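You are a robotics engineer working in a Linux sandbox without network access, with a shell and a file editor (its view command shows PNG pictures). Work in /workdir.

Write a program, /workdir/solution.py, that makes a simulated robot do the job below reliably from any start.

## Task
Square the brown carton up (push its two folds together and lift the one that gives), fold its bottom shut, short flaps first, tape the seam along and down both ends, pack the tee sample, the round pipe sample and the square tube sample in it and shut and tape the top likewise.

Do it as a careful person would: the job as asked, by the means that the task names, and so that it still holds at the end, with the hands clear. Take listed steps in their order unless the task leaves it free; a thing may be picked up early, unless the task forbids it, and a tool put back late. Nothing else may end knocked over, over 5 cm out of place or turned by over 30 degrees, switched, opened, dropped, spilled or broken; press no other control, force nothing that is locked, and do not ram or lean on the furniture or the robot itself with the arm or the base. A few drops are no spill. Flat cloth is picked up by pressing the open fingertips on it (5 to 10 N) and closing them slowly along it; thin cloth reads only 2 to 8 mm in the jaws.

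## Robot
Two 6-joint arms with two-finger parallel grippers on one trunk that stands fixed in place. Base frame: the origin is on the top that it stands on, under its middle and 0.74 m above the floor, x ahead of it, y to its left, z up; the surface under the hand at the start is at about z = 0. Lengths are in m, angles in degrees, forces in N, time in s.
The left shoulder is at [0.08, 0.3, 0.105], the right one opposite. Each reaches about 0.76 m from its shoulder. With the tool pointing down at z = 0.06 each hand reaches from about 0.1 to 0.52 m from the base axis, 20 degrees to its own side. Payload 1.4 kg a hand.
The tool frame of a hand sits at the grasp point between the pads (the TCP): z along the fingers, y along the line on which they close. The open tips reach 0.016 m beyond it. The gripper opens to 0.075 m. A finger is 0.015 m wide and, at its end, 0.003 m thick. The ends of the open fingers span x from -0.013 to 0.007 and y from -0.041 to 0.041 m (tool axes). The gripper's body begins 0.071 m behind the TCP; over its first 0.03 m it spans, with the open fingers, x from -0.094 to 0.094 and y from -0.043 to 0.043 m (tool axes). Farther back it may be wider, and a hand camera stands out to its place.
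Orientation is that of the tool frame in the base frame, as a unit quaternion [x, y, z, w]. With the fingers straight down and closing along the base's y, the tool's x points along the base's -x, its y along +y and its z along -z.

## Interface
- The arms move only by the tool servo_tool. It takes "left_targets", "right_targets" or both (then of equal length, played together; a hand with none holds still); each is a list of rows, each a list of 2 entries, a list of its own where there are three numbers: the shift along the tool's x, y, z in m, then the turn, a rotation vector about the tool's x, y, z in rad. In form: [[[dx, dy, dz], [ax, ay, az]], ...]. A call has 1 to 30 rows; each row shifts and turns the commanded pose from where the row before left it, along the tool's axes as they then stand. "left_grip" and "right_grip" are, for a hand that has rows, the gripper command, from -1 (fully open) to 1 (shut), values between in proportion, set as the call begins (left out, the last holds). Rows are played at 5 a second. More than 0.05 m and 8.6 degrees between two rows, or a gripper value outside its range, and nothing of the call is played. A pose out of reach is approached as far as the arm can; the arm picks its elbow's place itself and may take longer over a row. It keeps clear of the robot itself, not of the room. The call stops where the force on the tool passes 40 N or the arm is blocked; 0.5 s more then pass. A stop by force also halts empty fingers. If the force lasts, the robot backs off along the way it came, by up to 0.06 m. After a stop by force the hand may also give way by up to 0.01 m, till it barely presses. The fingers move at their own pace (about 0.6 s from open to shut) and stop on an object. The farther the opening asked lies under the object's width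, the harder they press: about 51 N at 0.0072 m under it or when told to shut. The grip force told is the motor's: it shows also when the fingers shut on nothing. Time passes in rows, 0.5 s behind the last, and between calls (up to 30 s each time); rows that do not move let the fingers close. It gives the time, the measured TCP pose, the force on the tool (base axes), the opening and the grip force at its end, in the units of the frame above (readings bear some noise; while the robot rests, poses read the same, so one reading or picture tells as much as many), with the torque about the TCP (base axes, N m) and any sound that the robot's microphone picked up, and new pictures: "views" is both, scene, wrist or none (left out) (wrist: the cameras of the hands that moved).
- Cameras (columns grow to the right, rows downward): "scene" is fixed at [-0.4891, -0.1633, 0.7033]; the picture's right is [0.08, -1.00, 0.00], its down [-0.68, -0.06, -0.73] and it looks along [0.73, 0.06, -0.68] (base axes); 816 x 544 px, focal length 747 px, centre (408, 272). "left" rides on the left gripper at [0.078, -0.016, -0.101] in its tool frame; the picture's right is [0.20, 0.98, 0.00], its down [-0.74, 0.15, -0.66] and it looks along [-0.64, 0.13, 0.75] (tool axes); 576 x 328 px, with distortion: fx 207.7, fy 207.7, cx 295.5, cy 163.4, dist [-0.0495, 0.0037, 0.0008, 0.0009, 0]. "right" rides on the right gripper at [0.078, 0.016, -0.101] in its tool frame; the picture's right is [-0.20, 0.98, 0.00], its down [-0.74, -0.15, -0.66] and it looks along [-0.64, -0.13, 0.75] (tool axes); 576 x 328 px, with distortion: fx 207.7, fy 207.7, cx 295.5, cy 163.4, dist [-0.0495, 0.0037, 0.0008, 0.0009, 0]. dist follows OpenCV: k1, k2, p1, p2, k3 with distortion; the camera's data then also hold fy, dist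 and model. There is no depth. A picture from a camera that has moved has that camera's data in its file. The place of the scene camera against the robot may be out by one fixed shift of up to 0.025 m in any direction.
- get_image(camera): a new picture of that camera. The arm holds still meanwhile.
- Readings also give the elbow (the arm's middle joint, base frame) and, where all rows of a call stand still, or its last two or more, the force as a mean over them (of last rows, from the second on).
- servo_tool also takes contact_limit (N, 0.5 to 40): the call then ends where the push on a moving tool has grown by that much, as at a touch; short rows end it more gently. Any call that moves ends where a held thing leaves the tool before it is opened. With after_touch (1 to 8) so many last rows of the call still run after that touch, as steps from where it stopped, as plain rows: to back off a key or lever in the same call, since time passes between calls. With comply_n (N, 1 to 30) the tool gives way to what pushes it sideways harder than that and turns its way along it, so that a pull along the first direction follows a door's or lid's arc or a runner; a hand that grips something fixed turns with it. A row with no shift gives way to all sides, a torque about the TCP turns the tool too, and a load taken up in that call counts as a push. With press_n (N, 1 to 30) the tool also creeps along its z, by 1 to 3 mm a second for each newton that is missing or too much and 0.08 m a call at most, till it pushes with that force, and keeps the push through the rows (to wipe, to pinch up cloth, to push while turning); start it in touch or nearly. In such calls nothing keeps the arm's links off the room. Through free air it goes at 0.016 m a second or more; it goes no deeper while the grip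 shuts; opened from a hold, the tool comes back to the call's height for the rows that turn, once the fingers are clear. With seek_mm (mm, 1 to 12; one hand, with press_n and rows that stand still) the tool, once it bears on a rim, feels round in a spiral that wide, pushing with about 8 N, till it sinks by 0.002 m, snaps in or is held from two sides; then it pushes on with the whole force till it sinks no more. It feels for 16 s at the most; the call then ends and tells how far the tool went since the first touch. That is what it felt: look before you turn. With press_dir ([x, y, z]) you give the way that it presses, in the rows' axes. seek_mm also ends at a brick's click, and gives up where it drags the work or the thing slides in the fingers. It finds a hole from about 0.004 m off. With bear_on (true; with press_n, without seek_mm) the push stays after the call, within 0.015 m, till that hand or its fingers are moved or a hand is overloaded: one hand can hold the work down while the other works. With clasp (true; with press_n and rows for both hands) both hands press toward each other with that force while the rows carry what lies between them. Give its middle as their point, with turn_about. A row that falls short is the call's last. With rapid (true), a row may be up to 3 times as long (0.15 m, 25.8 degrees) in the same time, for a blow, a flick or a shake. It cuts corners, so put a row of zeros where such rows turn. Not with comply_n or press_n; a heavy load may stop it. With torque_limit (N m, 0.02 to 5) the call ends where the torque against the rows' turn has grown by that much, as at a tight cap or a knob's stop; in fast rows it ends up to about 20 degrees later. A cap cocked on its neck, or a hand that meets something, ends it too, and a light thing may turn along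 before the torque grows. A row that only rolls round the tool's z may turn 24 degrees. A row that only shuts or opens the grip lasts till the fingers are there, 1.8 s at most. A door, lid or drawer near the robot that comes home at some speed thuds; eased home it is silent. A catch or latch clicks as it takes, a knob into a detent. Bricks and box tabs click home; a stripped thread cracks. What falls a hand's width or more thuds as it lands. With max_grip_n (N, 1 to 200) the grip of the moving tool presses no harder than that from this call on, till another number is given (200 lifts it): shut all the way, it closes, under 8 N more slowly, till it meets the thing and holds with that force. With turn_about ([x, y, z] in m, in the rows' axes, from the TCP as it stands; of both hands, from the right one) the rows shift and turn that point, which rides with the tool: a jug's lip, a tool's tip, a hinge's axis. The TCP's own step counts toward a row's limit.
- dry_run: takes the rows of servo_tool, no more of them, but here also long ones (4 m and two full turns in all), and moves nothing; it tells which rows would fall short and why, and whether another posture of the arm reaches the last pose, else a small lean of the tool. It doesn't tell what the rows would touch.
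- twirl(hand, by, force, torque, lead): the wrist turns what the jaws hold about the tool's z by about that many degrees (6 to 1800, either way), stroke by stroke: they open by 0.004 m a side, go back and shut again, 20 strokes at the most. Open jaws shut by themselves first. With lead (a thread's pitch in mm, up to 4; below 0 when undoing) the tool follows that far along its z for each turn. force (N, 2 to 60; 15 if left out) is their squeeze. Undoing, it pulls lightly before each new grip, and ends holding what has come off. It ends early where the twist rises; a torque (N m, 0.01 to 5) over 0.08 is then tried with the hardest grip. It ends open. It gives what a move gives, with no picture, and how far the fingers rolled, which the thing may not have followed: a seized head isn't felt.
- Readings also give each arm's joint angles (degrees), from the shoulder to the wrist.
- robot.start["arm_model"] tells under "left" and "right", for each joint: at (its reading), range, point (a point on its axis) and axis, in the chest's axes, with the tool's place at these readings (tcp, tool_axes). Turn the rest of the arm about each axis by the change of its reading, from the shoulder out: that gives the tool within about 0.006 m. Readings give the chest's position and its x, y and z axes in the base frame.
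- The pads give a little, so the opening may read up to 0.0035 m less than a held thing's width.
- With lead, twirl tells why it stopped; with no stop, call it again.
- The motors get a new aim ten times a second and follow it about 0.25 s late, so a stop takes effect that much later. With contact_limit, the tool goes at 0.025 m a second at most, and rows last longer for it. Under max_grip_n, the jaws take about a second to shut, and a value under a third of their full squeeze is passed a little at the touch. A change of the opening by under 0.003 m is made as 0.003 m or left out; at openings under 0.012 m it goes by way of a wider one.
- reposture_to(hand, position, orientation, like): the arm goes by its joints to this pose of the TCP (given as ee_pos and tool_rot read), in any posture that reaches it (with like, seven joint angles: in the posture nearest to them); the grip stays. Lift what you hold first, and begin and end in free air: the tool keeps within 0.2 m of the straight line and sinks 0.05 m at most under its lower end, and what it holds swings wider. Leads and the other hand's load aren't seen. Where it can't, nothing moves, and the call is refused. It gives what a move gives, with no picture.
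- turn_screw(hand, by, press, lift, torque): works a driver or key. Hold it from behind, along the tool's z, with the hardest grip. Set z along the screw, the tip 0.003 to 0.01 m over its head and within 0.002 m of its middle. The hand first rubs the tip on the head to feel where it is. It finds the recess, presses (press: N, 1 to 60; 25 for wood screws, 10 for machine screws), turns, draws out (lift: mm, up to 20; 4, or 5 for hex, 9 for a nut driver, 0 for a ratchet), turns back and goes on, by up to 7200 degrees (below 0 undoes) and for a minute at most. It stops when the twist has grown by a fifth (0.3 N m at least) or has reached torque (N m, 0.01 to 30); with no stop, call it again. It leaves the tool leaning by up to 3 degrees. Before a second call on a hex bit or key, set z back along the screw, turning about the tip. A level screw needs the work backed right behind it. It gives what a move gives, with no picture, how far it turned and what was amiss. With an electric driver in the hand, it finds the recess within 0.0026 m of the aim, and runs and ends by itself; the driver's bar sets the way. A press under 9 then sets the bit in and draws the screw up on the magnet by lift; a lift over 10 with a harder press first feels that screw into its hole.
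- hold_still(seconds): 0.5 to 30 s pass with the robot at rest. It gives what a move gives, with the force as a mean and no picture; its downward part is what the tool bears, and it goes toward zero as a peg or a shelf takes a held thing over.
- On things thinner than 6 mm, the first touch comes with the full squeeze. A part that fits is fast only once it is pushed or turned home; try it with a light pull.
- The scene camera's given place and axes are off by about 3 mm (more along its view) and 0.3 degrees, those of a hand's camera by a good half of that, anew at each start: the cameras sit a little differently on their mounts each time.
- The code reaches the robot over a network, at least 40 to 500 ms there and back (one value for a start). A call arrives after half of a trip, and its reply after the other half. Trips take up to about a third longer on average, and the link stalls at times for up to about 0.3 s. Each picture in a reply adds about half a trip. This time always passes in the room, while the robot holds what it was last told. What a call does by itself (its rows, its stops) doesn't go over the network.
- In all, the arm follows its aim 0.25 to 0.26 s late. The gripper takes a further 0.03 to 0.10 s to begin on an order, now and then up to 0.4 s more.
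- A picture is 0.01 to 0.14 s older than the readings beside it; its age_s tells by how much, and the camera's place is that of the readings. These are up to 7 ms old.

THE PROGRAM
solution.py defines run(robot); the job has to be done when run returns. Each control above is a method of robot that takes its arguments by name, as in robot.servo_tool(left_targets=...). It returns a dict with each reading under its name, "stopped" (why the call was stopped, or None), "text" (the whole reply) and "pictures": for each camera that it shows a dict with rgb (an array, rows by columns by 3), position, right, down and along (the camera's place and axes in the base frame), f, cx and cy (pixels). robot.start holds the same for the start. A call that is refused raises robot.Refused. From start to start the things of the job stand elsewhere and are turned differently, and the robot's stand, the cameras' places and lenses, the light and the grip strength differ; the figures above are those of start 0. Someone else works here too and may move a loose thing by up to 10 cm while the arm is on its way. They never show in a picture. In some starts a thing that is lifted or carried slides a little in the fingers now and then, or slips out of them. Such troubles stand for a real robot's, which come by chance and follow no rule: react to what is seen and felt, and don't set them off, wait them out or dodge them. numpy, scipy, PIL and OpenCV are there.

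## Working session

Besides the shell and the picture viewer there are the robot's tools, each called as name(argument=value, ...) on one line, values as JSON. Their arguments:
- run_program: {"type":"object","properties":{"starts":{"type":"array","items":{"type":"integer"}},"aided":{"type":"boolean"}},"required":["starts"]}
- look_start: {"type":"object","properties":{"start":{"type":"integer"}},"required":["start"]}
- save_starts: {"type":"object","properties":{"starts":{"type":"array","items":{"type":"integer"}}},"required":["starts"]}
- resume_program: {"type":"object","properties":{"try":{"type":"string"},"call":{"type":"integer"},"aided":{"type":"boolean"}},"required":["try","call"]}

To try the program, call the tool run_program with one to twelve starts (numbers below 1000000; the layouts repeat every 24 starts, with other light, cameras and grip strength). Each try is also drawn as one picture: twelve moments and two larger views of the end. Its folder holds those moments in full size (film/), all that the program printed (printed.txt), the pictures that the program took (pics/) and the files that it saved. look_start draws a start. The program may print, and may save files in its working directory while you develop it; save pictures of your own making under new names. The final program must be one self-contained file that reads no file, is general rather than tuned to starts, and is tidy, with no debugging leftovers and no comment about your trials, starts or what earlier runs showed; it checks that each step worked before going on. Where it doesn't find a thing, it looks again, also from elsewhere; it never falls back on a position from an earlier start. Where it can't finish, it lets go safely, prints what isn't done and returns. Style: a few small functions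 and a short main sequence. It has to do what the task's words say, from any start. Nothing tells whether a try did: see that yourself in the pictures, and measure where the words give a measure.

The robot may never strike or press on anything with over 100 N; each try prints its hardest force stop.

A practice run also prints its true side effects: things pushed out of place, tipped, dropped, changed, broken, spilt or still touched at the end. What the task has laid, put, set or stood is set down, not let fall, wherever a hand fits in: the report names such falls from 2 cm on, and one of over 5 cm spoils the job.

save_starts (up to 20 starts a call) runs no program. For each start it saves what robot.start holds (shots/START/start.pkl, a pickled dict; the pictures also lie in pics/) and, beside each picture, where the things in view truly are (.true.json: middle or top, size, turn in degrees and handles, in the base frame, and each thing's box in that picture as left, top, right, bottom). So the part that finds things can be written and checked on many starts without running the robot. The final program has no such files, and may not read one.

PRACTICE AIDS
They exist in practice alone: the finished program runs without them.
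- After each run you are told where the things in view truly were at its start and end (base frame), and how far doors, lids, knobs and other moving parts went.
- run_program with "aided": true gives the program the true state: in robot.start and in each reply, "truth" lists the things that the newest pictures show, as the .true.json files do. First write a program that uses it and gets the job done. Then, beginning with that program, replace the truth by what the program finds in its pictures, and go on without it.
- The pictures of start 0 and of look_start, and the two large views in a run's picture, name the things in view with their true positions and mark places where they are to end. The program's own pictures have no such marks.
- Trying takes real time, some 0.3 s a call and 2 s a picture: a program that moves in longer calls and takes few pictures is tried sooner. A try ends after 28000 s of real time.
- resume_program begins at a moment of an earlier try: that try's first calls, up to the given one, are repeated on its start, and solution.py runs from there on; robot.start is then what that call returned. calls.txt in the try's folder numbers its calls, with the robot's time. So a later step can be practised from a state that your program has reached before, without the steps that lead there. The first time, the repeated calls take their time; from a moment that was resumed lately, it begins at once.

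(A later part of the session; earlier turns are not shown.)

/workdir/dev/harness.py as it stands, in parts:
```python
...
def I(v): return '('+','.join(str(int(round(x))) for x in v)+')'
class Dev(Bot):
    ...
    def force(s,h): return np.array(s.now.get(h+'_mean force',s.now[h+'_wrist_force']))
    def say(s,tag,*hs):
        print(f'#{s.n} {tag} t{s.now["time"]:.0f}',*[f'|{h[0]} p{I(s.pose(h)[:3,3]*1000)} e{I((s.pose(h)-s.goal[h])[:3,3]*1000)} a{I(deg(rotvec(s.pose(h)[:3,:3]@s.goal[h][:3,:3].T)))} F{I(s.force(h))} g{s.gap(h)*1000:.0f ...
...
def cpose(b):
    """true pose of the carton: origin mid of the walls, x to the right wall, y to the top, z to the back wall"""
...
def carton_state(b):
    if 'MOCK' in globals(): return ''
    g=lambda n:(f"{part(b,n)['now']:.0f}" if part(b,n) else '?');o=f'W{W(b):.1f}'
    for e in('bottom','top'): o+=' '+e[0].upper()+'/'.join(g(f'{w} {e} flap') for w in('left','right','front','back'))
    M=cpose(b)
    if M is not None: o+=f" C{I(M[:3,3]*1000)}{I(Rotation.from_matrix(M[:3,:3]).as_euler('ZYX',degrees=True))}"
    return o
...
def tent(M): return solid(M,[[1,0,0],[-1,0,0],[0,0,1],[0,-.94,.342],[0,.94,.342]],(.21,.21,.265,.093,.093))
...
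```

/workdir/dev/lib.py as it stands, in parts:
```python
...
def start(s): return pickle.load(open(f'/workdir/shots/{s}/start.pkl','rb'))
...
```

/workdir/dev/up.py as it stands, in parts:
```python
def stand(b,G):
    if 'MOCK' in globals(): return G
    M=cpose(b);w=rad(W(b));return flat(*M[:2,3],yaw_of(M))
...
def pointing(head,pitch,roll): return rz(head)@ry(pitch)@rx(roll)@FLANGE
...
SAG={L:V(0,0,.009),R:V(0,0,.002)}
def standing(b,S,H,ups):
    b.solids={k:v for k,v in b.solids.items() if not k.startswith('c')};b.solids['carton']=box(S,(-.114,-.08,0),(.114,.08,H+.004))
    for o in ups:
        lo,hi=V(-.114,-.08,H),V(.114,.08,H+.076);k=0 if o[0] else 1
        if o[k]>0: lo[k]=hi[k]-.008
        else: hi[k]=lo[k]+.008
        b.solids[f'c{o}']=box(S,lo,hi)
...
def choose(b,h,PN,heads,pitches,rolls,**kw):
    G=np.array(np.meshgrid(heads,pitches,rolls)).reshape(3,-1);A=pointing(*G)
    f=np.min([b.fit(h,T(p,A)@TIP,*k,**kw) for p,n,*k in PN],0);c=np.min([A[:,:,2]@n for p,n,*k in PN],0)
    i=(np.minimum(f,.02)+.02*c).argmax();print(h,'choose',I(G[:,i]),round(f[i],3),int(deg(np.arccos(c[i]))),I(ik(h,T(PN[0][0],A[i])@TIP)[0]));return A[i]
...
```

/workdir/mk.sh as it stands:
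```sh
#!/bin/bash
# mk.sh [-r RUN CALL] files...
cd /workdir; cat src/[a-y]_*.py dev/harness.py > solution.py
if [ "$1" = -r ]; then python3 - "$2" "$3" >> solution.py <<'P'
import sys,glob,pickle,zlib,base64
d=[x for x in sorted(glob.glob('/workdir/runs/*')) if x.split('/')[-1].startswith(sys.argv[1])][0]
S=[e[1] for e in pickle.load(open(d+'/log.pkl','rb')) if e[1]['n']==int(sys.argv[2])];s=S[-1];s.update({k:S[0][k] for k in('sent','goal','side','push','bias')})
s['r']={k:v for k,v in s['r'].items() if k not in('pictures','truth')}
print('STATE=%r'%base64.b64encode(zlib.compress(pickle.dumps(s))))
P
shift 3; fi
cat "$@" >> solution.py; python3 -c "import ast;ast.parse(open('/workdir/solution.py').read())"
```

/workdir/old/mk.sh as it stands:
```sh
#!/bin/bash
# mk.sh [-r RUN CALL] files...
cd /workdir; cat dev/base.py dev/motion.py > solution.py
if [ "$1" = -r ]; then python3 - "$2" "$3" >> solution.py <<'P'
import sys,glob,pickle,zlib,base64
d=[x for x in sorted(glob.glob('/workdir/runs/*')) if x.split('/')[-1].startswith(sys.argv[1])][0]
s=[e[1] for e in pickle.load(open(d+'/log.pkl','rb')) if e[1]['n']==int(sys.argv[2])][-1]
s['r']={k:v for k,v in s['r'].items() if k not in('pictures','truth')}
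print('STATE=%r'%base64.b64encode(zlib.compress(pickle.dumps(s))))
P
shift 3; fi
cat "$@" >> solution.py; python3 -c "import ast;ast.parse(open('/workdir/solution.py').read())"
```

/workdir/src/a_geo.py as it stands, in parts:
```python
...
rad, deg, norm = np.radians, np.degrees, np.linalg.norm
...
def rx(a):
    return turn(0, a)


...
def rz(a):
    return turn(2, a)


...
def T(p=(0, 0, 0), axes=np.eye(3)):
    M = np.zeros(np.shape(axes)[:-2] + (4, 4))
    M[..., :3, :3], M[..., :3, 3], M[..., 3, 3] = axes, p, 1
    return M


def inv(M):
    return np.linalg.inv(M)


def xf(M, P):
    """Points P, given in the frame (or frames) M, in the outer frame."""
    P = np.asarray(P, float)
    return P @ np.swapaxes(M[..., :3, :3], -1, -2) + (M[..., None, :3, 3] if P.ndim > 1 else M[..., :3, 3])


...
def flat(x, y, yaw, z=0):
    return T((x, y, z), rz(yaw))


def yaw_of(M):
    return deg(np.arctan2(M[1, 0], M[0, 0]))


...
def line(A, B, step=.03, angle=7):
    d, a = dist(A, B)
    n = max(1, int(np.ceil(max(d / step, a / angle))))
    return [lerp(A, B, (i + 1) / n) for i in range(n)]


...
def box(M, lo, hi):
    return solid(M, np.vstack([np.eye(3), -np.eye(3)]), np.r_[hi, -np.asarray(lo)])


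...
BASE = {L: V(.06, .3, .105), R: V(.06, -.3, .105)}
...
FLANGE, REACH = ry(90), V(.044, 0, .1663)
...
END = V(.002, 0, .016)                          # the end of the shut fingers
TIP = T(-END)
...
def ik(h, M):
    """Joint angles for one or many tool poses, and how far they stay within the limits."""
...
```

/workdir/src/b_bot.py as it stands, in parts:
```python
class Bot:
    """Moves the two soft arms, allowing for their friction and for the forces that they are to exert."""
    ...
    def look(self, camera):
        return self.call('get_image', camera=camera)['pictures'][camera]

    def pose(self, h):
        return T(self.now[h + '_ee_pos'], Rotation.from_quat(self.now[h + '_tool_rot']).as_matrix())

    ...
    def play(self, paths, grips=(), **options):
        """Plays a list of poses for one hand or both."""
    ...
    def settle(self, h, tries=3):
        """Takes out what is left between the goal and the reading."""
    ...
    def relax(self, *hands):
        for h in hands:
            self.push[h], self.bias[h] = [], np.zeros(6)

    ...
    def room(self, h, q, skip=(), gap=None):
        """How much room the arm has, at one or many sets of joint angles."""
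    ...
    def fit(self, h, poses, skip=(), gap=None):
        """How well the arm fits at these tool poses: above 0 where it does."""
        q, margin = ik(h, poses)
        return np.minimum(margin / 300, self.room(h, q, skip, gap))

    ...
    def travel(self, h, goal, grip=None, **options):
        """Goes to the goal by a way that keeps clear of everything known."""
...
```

```bash
cd /workdir
cat > /tmp/t.py <<'E'
import sys;sys.path.insert(0,'/workdir/dev')
from lib import *
exec(open('/workdir/dev/harness.py').read());exec(open('/workdir/dev/up.py').read())
class Rb: start=start(0)
b=Bot(Rb);b.solids['leaflet']=tent(flat(.404,.041,-44))
G=np.array(np.meshgrid(np.arange(0,140,6),np.arange(0,70,6),np.arange(-180,180,30))).reshape(3,-1);A=pointing(*G)
for x,y,yaw in [(.31,-.2,-50),(.31,-.2,-65),(.28,-.18,-65),(.28,-.2,-75),(.30,-.26,-77),(.26,-.22,-80),(.27,-.18,-80),(.3,-.22,-90),(.26,-.2,-90),(.27,-.24,-100)]:
    S=flat(x,y,yaw);n=-S[:3,0];c=A[:,:,2]@n;k=c>.3
    f=np.min([b.fit(R,T(xf(S,(.114,0,z)),A[k])@TIP,['arm'],0) for z in(.065,.14)],0);i=np.where(f>.01,c[k],0).argmax()
    o=[]
    for sg in(1,-1):
      for cone in(10,25):
        P=[S@T((0,0,np.interp(a,(0,40,140,180),(.115,.15,.12,.065))),rx(-a))@T((-.114,0,0),rz(sg*cone)@rx(sg*90)@FLANGE)@TIP for a in range(0,181,15)]
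        q,m=ik(L,P);o.append((round(m.min()),round(b.room(L,q,['arm'],.05).min()*1000)))
    print(x,y,yaw,'pin',int(deg(np.arccos(c[k][i]))),I(G[:,k][:,i]),'left',o)
E
python3 /tmp/t.py; cat dev/p20.py; grep -v '^\s*$' runs/044*/printed.txt | cut -c1-200 | tail -22
```

```text
0.31 -0.2 -50 pin 57 (78,30,-150) left [(-13, -5), (-9, -33), (-57, -15), (-62, -54)]
0.31 -0.2 -65 pin 48 (72,24,-180) left [(-8, -52), (-1, -80), (-61, -38), (-61, -67)]
0.28 -0.18 -65 pin 48 (72,24,-180) left [(-15, -46), (-7, -74), (-62, -29), (-62, -59)]
0.28 -0.2 -75 pin 44 (66,24,-180) left [(-6, -69), (2, -90), (-59, -52), (-58, -78)]
0.3 -0.26 -77 pin 53 (54,24,-180) left [(6, -51), (13, -68), (-59, -36), (-58, -60)]
0.26 -0.22 -80 pin 48 (60,30,150) left [(-2, -60), (6, -76), (-58, -45), (-60, -68)]
0.27 -0.18 -80 pin 40 (66,24,-180) left [(-6, -92), (1, -110), (-57, -75), (-60, -96)]
0.3 -0.22 -90 pin 37 (60,24,150) left [(6, -112), (6, -112), (-58, -95), (-60, -115)]
0.26 -0.2 -90 pin 42 (54,24,120) left [(1, -99), (2, -109), (-57, -83), (-62, -103)]
0.27 -0.24 -100 pin 43 (42,24,150) left [(8, -98), (2, -100), (-61, -82), (-58, -105)]
P0=V(0,0,.016)
def job(b):
    G=T((.30,-.26,.079),rz(-77));sg={L:-1,R:1};y0,z0=.005,.02;b.quiet=True
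    C=T((.287,-.212,.079),rz(-67))
    def both(h,C,d=0): return C@T((-.114-d,y0,z0),rx(70)@ry(116))@TIP if h==L else T(xf(C,(.12+d,y0,z0)),rz(yaw_of(C))@rx(56)@ry(37)@down(-90))@TIP
    def go(Cs,F,tag,**kw):
        u=Cs[-1][:3,0];b.push={L:[(u*F,P0)],R:[(-u*F,P0)]}
        b.play({h:[both(h,c) for c in Cs] for h in(L,R)},tag=tag,**kw);print(b.n,tag,I(b.force(L)),I(b.force(R)),end='');cshow(b)
    go([C]*2,7,'clasp')
    go(line(C,G,.008,2),7,'slide')
    at=lambda a,d:G@T((0,a*.0008,.126*np.sin(rad(a))+.079*np.cos(rad(a))-.079+d),rx(-a))
    for a in range(0,90,10): go([at(k,0) for k in np.arange(a+2.5,a+10.1,2.5)],7,f'turn{a+10}',views='scene' if a%30==20 else 'none')
    b.push={L:[],R:[]};b.play({h:[b.goal[h]]*2+line(b.goal[h],both(h,at(90,0),.025),.006) for h in sg},tag='out',views='scene');cshow(b)
104 clasp (-2,14,2) (-1,-2,0)   carton (291,-213,82) (-66,-2,0) W86 tips (-114,2,25) (123,1,13)
105 slide (-6,15,2) (1,-1,1)   carton (303,-255,82) (-77,-2,0) W87 tips (-112,2,28) (126,0,13)
106 turn10 (-3,8,-6) (0,-8,-4)   carton (312,-253,95) (-78,-2,-8) W87 tips (-110,1,27) (125,2,14)
107 turn20 (-2,6,-5) (0,-8,-4)   carton (317,-253,97) (-74,-10,0) W74 tips (-97,10,55) (128,1,13)
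108 turn30 (-3,3,-6) (0,-6,-4)   carton (316,-248,101) (-69,-14,0) W60 tips (-74,22,76) (130,0,11)
109 turn40 (-3,4,-4) (-1,-6,-3)   carton (321,-245,104) (-67,-15,0) W60 tips (-63,30,86) (130,0,12)
110 turn50 (-5,6,-1) (-1,-2,-4)   carton (324,-232,91) (-67,-7,0) W74 tips (-55,33,107) (134,1,42)
111 turn60 (-6,7,-3) (-4,0,-2)   carton (322,-225,77) (-66,0,0) W80 tips (-59,47,109) (134,8,70)
112 turn70 (-7,6,-2) (0,-3,3)   carton (322,-225,77) (-66,0,0) W80 tips (-57,58,101) (135,16,67)
113 turn80 (-6,6,-1) (-1,-2,3)   carton (325,-228,78) (-66,0,-1) W77 tips (-59,65,97) (133,22,55)
114 turn90 (-7,6,1) (0,-3,4)   carton (327,-231,78) (-66,0,-2) W74 tips (-55,76,94) (132,28,43)
   carton (327,-205,57) (-57,0,-2) W43 tips (-56,81,76) (198,-18,65)
END call 115
```

```bash
cd /workdir && cat > dev/p31.py <<'E'
def job(b):
    H=.177;b.relax(L,R)
    b.look('scene');S=stand(b,flat(.321,-.192,-38));standing(b,S,H,[]);G=flat(.305,-.205,-50);yp,zp=-.045,.1
    def body(a,c):
        """carton frame rolled by a with its middle c beyond the station"""
        return G@T((0,c,.079*abs(np.sin(rad(a)))+.09*abs(np.cos(rad(a)))),rx(-a))@T((0,0,-.09))
    A=np.arange(0,181,5);arc=lambda a,s:.12*np.sin(rad(a-s))
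    c=np.zeros(len(A))
    for i,a in enumerate(A):
        c[i]=np.interp(a,(0,40),(0,-.04)) if a<=40 else -.04+arc(a,41)-arc(40,41) if a<=90 else np.interp(a,(90,105),(-.03,-.045)) if a<=105 else -.045+arc(a,139)-arc(105,139) if a<=145 else np.interp(a,(145,180),(.035,0))
    keep=dict(b.solids);b.solids['carton']=box(G,(-.114,-.14,0),(.114,.14,.24))
    As=choose(b,R,[(xf(body(a,k),(.135,yp,zp)),-G[:3,0],['arm']) for a,k in list(zip(A,c))[::6]],range(30,100,6),range(12,70,6),range(-180,180,15),gap=0);b.solids=keep
    both=lambda h,C,d=0:T(xf(C,(-.114-d,yp,zp))+SAG[L],pointing(yaw_of(C),22,0))@TIP if h==L else T(xf(C,(.116+d,yp,zp))+SAG[R],As)@TIP
    b.travel(L,both(L,S,.03),grip=1);b.travel(R,both(R,S,.03));b.settle(L);b.settle(R);b.play({h:line(b.goal[h],both(h,S),.01) for h in BASE})
    def go(Cs,tag,F=7,**kw):
        u=Cs[-1][:3,0];b.push={L:[(u*F,END)],R:[(-u*F,END)]};b.play({h:[both(h,k) for k in Cs] for h in BASE},**kw)
        M=None if 'MOCK' in globals() else cpose(b)
        if M is not None: print(b.n,tag,carton_state(b)[-32:],'tips',*[I(xf(inv(M)@b.pose(h),END)*1000) for h in BASE],I(b.force(L)),I(b.force(R)))
    go([S]*2,'clasp');go(line(S,G,.008,2),'slide')
    for i in range(1,len(A),3):
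        P=[body(A[i-1],c[i-1])]
        for j in range(i,i+3): P+=line(P[-1],body(A[j],c[j]),.008,3)
        go(P[1:],str(A[i+2]),views='scene' if i%9==4 else 'none')
    b.relax(L,R);E=body(180,0);b.play({h:[b.goal[h]]*2+line(b.goal[h],both(h,E,.025),.008) for h in BASE},views='scene');b.say('out')
E
./mk.sh -r 061 354 dev/up.py dev/p31.py && python3 dev/mock.py 12 | cut -c1-100 | head
```

```text
right choose (72,54,-180) 0.01 71 (-35,13,107,72,-34,70)
END call 379
```

```bash
cd /workdir; ls
```

```text
dev
mk.sh
old
pics
runs
shots
solution.py
src
start0
viz
```

```bash
cd /workdir; cat src/a_geo.py; cat src/b_bot.py
```

```text
"""Square a flat carton up, shut and tape its bottom, pack three samples, shut and tape its top."""
import cv2
import numpy as np
from scipy.spatial.transform import Rotation

rad, deg, norm = np.radians, np.degrees, np.linalg.norm


class Trouble(Exception):
    """A step did not work."""


# ---------------------------------------------------------------- geometry (m, degrees, 4x4 poses)

def V(*a):
    return np.array(a, float)


def unit(v):
    return np.asarray(v, float) / norm(v)


def wrap(a, period=360):
    return (a + period / 2) % period - period / 2


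def turn(axis, angle):
    i, j = (axis + 1) % 3, (axis + 2) % 3
    M = np.zeros(np.shape(angle) + (3, 3))
    M[..., axis, axis] = 1
    M[..., i, i] = M[..., j, j] = np.cos(rad(angle))
    M[..., j, i] = np.sin(rad(angle))
    M[..., i, j] = -M[..., j, i]
    return M


def rx(a):
    return turn(0, a)


def ry(a):
    return turn(1, a)


def rz(a):
    return turn(2, a)


def rot(v):
    return Rotation.from_rotvec(v).as_matrix()


def rotvec(M):
    return Rotation.from_matrix(M).as_rotvec()


def T(p=(0, 0, 0), axes=np.eye(3)):
    M = np.zeros(np.shape(axes)[:-2] + (4, 4))
    M[..., :3, :3], M[..., :3, 3], M[..., 3, 3] = axes, p, 1
    return M


def inv(M):
    return np.linalg.inv(M)


def xf(M, P):
    """Points P, given in the frame (or frames) M, in the outer frame."""
    P = np.asarray(P, float)
    return P @ np.swapaxes(M[..., :3, :3], -1, -2) + (M[..., None, :3, 3] if P.ndim > 1 else M[..., :3, 3])


def shift(M, *d):
    return T(M[:3, 3] + V(*d), M[:3, :3])


def frame(z, x):
    z = unit(z)
    x = unit(np.asarray(x, float) - z * (z @ np.asarray(x, float)))
    return np.stack([x, np.cross(z, x), z], 1)


def flat(x, y, yaw, z=0):
    return T((x, y, z), rz(yaw))


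def yaw_of(M):
    return deg(np.arctan2(M[1, 0], M[0, 0]))


def down(yaw=0):
    """Axes of a tool that points down, with its -x toward yaw."""
    return rz(yaw) @ np.diag([-1., 1, -1])


def lerp(A, B, t):
    return T(A[:3, 3] + (B[:3, 3] - A[:3, 3]) * t, A[:3, :3] @ rot(rotvec(A[:3, :3].T @ B[:3, :3]) * t))


def dist(A, B):
    return norm(A[:3, 3] - B[:3, 3]), deg(norm(rotvec(A[:3, :3].T @ B[:3, :3])))


def line(A, B, step=.03, angle=7):
    d, a = dist(A, B)
    n = max(1, int(np.ceil(max(d / step, a / angle))))
    return [lerp(A, B, (i + 1) / n) for i in range(n)]


def to_segment(P, A, B):
    d = (B - A)[..., None, :]
    P = P - A[..., None, :]
    t = np.clip((P * d).sum(-1) / (d * d).sum(-1), 0, 1)
    return norm(P - t[..., None] * d, axis=-1)


def solid(M, normals, offsets):
    """A convex obstacle: its outward normals and their offsets."""
    N = np.asarray(normals, float) @ M[:3, :3].T
    return N, np.asarray(offsets, float) + N @ M[:3, 3]


def box(M, lo, hi):
    return solid(M, np.vstack([np.eye(3), -np.eye(3)]), np.r_[hi, -np.asarray(lo)])


def outside(P, radii, solids):
    """How far the balls P stay outside the solids."""
    gaps = [((P @ N.T - d).max(-1) - radii).min(-1) for N, d in solids]
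    return np.min(gaps + [np.ones(P.shape[:-2])], 0)


# ---------------------------------------------------------------- the arms

L, R = 'left', 'right'
OTHER = {L: R, R: L}
BASE = {L: V(.06, .3, .105), R: V(.06, -.3, .105)}
LO = {L: V(-173, -88, 2, -88, -88, -118), R: V(-148, -88, 2, -88, -88, -118)}
HI = {L: V(148, 118, 175, 88, 88, 118), R: V(173, 118, 175, 88, 88, 118)}
UPPER, FORE, BEND, LINK = .264, np.hypot(.245, .06), deg(np.arctan2(.06, .245)), .074
FLANGE, REACH = ry(90), V(.044, 0, .1663)
SLACK = V(.42, .45, .9, .95, .75, .85)          # how far friction leaves each joint behind its aim
STIFF = V(80, 80, 80, 10, 10, 10)               # N m per rad
LEAD = V(3, 3, 3, 12, 12, 6)                    # the most by which a joint's aim is corrected
END = V(.002, 0, .016)                          # the end of the shut fingers
TIP = T(-END)
Z = V(0, 0, 1)


def chain(h, q):
    """Tool pose and shoulder, elbow and the two wrist points, for one or many sets of joint angles."""
    q1, q2, q3, q4, q5, q6 = np.moveaxis(q, -1, 0)
    A = rz(q1)
    B = A @ ry(q2 + q3 + q4 - 90)
    s = BASE[h] + A[..., 0] * .02
    e = s + (A @ ry(q2))[..., 2] * UPPER
    w = e + (A @ ry(q2 + q3 - BEND))[..., 2] * FORE
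    c = w + B[..., 0] * LINK
    axes = B @ rz(-q5) @ rx(q6) @ FLANGE
    return T(c + axes @ REACH, axes), s, e, w, c


def fk(h, q):
    return chain(h, np.asarray(q, float))[0]


def ik(h, M):
    """Joint angles for one or many tool poses, and how far they stay within the limits."""
    M = np.asarray(M)
    c = M[..., :3, 3] - M[..., :3, :3] @ REACH - BASE[h]
    q1 = deg(np.arctan2(c[..., 1], c[..., 0]))
    X = rz(-q1) @ M[..., :3, :3] @ FLANGE.T
    q5 = -deg(np.arcsin(np.clip(X[..., 1, 0], -1, 1)))
    pitch = wrap(deg(np.arctan2(-X[..., 2, 0], X[..., 0, 0])) - 60) + 60
    X = rz(q5) @ ry(-pitch) @ X
    out = np.hypot(c[..., 0], c[..., 1]) - .02 - LINK * np.cos(rad(pitch))
    up = c[..., 2] + LINK * np.sin(rad(pitch))
    span = np.hypot(out, up)
    g = np.arccos(np.clip((span ** 2 - UPPER ** 2 - FORE ** 2) / (2 * UPPER * FORE), -1, 1))
    q2 = deg(np.arctan2(out, up) - np.arctan2(FORE * np.sin(g), UPPER + FORE * np.cos(g)))
    q3 = deg(g) + BEND
    q = np.stack([q1, q2, q3, pitch + 90 - q2 - q3, q5, deg(np.arctan2(X[..., 2, 1], X[..., 1, 1]))], -1)
    return q, np.minimum(np.minimum(q - LO[h], HI[h] - q).min(-1), (UPPER + FORE - span) * 1000)


def jacobian(h, q):
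    M, s, e, w, c = chain(h, q)
    side = rz(q[0])[:, 1]
    axes = np.array([Z, side, side, side, np.cross(side, unit(c - w)), M[:3, 2]])
    return np.hstack([np.cross(axes, M[:3, 3] - [BASE[h], s, e, w, c, c]), axes]).T


def joint_line(h, a, b):
    """Tool poses along a straight line of the joints."""
    probe = fk(h, np.linspace(a, b, 21))
    n = 20 * max(max(d / .04, t / 7.5) for d, t in map(dist, probe, probe[1:]))
    return list(fk(h, np.linspace(a, b, int(n) + 3))[1:])


def hand_balls(h, gap):
    g, k = gap / 2, .016 if h == R else -.016
    half = [(0, g, .004, .011), (-.018, g + .005, -.04, .026), (-.06, .025, -.074, .035)]
    return np.array(half + [(x, -y, z, r) for x, y, z, r in half]
                    + [(.08, k, -.11, .024), (.03, 0, -.1, .02), (-.044, 0, -.14, .04)])


def arm_balls(h, q, hand):
    """Centres and radii of balls that fill the hand (first) and the arm, with shoulder and elbow."""
    M, s, e, w, c = chain(h, q)
    links = [c, w] + [e + (w - e) * t for t in np.arange(0, 1, .17)] + [s + (e - s) * t for t in (.2, .45, .7)]
    P = np.concatenate([xf(M, hand[:, :3]), np.stack(links, -2)], -2)
    return P, np.r_[hand[:, 3], .042, .042, [.035] * 9], s, e


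def off_stand(P, radii):
    """How far balls stay from the camera post and from the feet of the arms, for each of these."""
    parts = {'foot': ((0, 0, 0), (0, 0, .055), .048), 'pole': ((0, 0, .1), (-.195, 0, .6), .02),
             L: ((.06, .3, 0), (.06, .3, .09), .065), R: ((.06, -.3, 0), (.06, -.3, .09), .065)}
    return {k: to_segment(P, V(*a), V(*b)) - r - radii for k, (a, b, r) in parts.items()}


class Bot:
    """Moves the two soft arms, allowing for their friction and for the forces that they are to exert."""

    def __init__(self, robot):
        self.robot, self.now = robot, robot.start
        self.sent = {h: self.pose(h) for h in BASE}      # as commanded
        self.goal = {h: self.pose(h) for h in BASE}      # as meant
        self.side = {h: np.zeros(6) for h in BASE}       # which way each joint went last
        self.bias = {h: np.zeros(6) for h in BASE}
        self.push = {h: [] for h in BASE}                # (force, its point in the tool frame)
        self.load = {h: np.zeros((0, 4)) for h in BASE}  # balls that fill what the hand holds
        self.solids = {}

    def call(self, control, **args):
        try:
            reply = getattr(self.robot, control)(**args)
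        except self.robot.Refused as why:
            raise Trouble(f'refused: {why}')
        if control != 'get_image':
            self.now = reply
        return reply

    def look(self, camera):
        return self.call('get_image', camera=camera)['pictures'][camera]

    def pose(self, h):
        return T(self.now[h + '_ee_pos'], Rotation.from_quat(self.now[h + '_tool_rot']).as_matrix())

    def gap(self, h):
        return self.now[h + '_finger_gap']

    def aims(self, h, path):
        """What to command so that the hand follows the path and exerts its push."""
        joints, margin = ik(h, [self.goal[h]] + path)
        if margin[1:].min() < 0:
            raise Trouble(f'the {h} hand cannot reach there')
        aims = []
        for M, before, q in zip(path, joints, joints[1:]):
            self.side[h] = np.clip(self.side[h] + (q - before) / .2, -1, 1)
            wrench = sum((np.r_[F, np.cross(M[:3, :3] @ p, F)] for F, p in self.push[h]), np.zeros(6))
            lead = SLACK * self.side[h] + self.bias[h] + deg(jacobian(h, q).T @ wrench / STIFF)
            aims.append(fk(h, np.clip(q + lead, LO[h], HI[h])))
        self.goal[h] = path[-1]
        return aims

    def play(self, paths, grips=(), **options):
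        """Plays a list of poses for one hand or both."""
        n = max(map(len, paths.values()))
        aims = {h: self.aims(h, list(p) + [p[-1]] * (n - len(p))) for h, p in paths.items()}
        poses = {h: [self.sent[h]] for h in paths}
        for i in range(n):
            k = max(len(line(poses[h][-1], aims[h][i], .048, 8.3)) for h in paths)
            for h, done in poses.items():
                done += [lerp(done[-1], aims[h][i], (j + 1) / k) for j in range(k)]
        for i in range(0, len(poses[h]) - 1, 30):
            args = {h + '_grip': g for h, g in dict(grips).items()}
            for h, all_poses in poses.items():
                part = np.array(all_poses[i:i + 31])
                args[h + '_targets'] = [[D[:3, 3].tolist(), rotvec(D[:3, :3]).tolist()]
                                        for D in inv(part[:-1]) @ part[1:]]
                self.sent[h] = part[-1]
            reply = self.call('servo_tool', **args, **options)
            if reply['stopped'] or 'approached as far' in reply['text']:
                raise Trouble(f"stopped: {reply['stopped']}")

    def move(self, h, goal, step=.03, wait=0, grip=None, **options):
        self.play({h: line(self.goal[h], goal, step) + [goal] * wait}, {} if grip is None else {h: grip}, **options)

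    def nudge(self, h, d, step=.03, **options):
        self.move(h, shift(self.goal[h], *d), step, **options)

    def hold(self, rows=3):
        """Both hands stay, with whatever push they have been given."""
        self.play({h: [self.goal[h]] * rows for h in BASE})

    def grip(self, h, value, **options):
        self.move(h, self.goal[h], wait=3, grip=value, **options)

    def press(self, h, force, at=END):
        self.push[h] = [(V(*force), at)] if any(force) else []
        self.move(h, self.goal[h], wait=2)

    def settle(self, h, tries=3):
        """Takes out what is left between the goal and the reading."""
        for _ in range(tries):
            d, a = dist(self.pose(h), self.goal[h])
            if d < .0012 and a < 1:
                return
            error = ik(h, self.goal[h])[0] - ik(h, self.pose(h))[0]
            off = abs(error) > .12
            self.side[h][off] = np.sign(error[off])
            self.bias[h][off] += .8 * error[off]
            self.move(h, self.goal[h])

    def steer(self, paths, grips=(), **options):
        """Plays the paths against some load, and makes up in later moves for what the hands trail."""
        self.play(paths, grips, **options)
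        for h in paths:
            error = ik(h, self.goal[h])[0] - ik(h, self.pose(h))[0]
            self.bias[h] = np.clip(self.bias[h] + .7 * error, -LEAD, LEAD)

    def follow(self, paths, within=.005, tries=4):
        """Steers along the paths and keeps pushing till the hands have got to their ends."""
        for _ in range(tries):
            self.steer(paths)
            if all(dist(self.pose(h), self.goal[h])[0] < within for h in paths):
                return True
            paths = {h: [self.goal[h]] for h in paths}
        return False

    def relax(self, *hands):
        for h in hands:
            self.push[h], self.bias[h] = [], np.zeros(6)

    def touch(self, h, goal, early=.012, far=.02):
        """Creeps to the goal and on until something holds the hand back; gives the pose there."""
        way = unit(goal[:3, 3] - self.goal[h][:3, 3])
        self.move(h, shift(goal, *(-way * early)), .008)
        least = np.inf
        for _ in range(int((early + far) / .004) + 1):
            lag = (self.goal[h] - self.pose(h))[:3, 3] @ way
            least = min(least, lag)
            if lag - least > .005:
                break
            self.nudge(h, way * .004, .002)
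        return self.pose(h)

    def balls(self, h, q, gap=None):
        return arm_balls(h, q, np.vstack([hand_balls(h, self.gap(h) if gap is None else gap), self.load[h]]))

    def room(self, h, q, skip=(), gap=None):
        """How much room the arm has, at one or many sets of joint angles."""
        P, r, s, e = self.balls(h, q, gap)
        stand = off_stand(P, r)
        own = np.minimum(stand.pop(h), to_segment(P, s, e) - .039 - r)[..., :9]
        gaps = [g.min(-1) for g in stand.values()] + [own.min(-1) - .005]
        gaps.append(outside(P, r, [v for k, v in self.solids.items() if k not in skip]))
        if 'table' not in skip:
            gaps.append((P[..., 2] - r).min(-1) + .008)
        if 'arm' not in skip:
            Q, t, _, _ = self.balls(OTHER[h], ik(OTHER[h], self.goal[OTHER[h]])[0])
            gaps.append((norm(P[..., None, :] - Q, axis=-1) - r[:, None] - t).min((-1, -2)))
        return np.min(gaps, 0)

    def fit(self, h, poses, skip=(), gap=None):
        """How well the arm fits at these tool poses: above 0 where it does."""
        q, margin = ik(h, poses)
        return np.minimum(margin / 300, self.room(h, q, skip, gap))

    def route(self, h, a, z):
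        """Joint angles to pass on a free way from a to z."""
        ends = [(self.room(h, q), fk(h, q)[:3, 3]) for q in (a, z)]

        def free(u, v, need):
            q = np.linspace(u, v, 30)
            M, _, _, _, c = chain(h, q)
            for room, p in ends:
                need = np.minimum(need, room - .003 + .2 * norm(M[..., :3, 3] - p, axis=-1))
            outward = ((c - BASE[h]) * rz(q[..., 0])[..., 0]).sum(-1)
            return ((self.room(h, q) > need) & (outward > .06) & (q[..., 2] > 20)).all(0)

        if free(a, z, .03):
            return [z]
        rng, weight = np.random.default_rng(0), V(1.5, 1.5, 1, .6, .5, .4)
        for need, spread in ((.035, .8), (.03, 1.3), (.022, 1), (.015, 1.5), (.008, 1)):
            via = a + (z - a) * rng.choice([0, .3, .5, .7, 1], (1500, 1))
            via += (rng.normal(size=via.shape) * 22 + V(0, -12, -6, 0, 0, 0)) * spread * rng.uniform(.2, 1, (1500, 1))
            via = np.clip(via, LO[h] + 5, HI[h] - 5)
            via = via[self.room(h, via) > need][:250]
            first, last = via[free(via * 0 + a, via, need)], via[free(via, via * 0 + z, need)]
            u, v = np.repeat(first, len(last), 0), np.tile(last, (len(first), 1))
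            cost = sum(norm(d * weight, axis=-1) for d in (u - a, v - u, z - v))
            for batch in np.array_split(np.argsort(cost)[:600], 6) if len(cost) > 5 else ():
                good = batch[free(u[batch], v[batch], need)]
                if len(good):
                    return [u[good[0]], v[good[0]], z]
        raise Trouble(f'no free way for the {h} hand')

    def travel(self, h, goal, grip=None, **options):
        """Goes to the goal by a way that keeps clear of everything known."""
        a, (z, margin) = ik(h, self.goal[h])[0], ik(h, goal)
        if margin < 0:
            raise Trouble(f'the {h} hand cannot reach there')
        way = [a] + self.route(h, a, z)
        self.bias[h] *= 0
        path = [M for u, v in zip(way, way[1:]) for M in joint_line(h, u, v)]
        self.play({h: path}, {} if grip is None else {h: grip}, **options)
```

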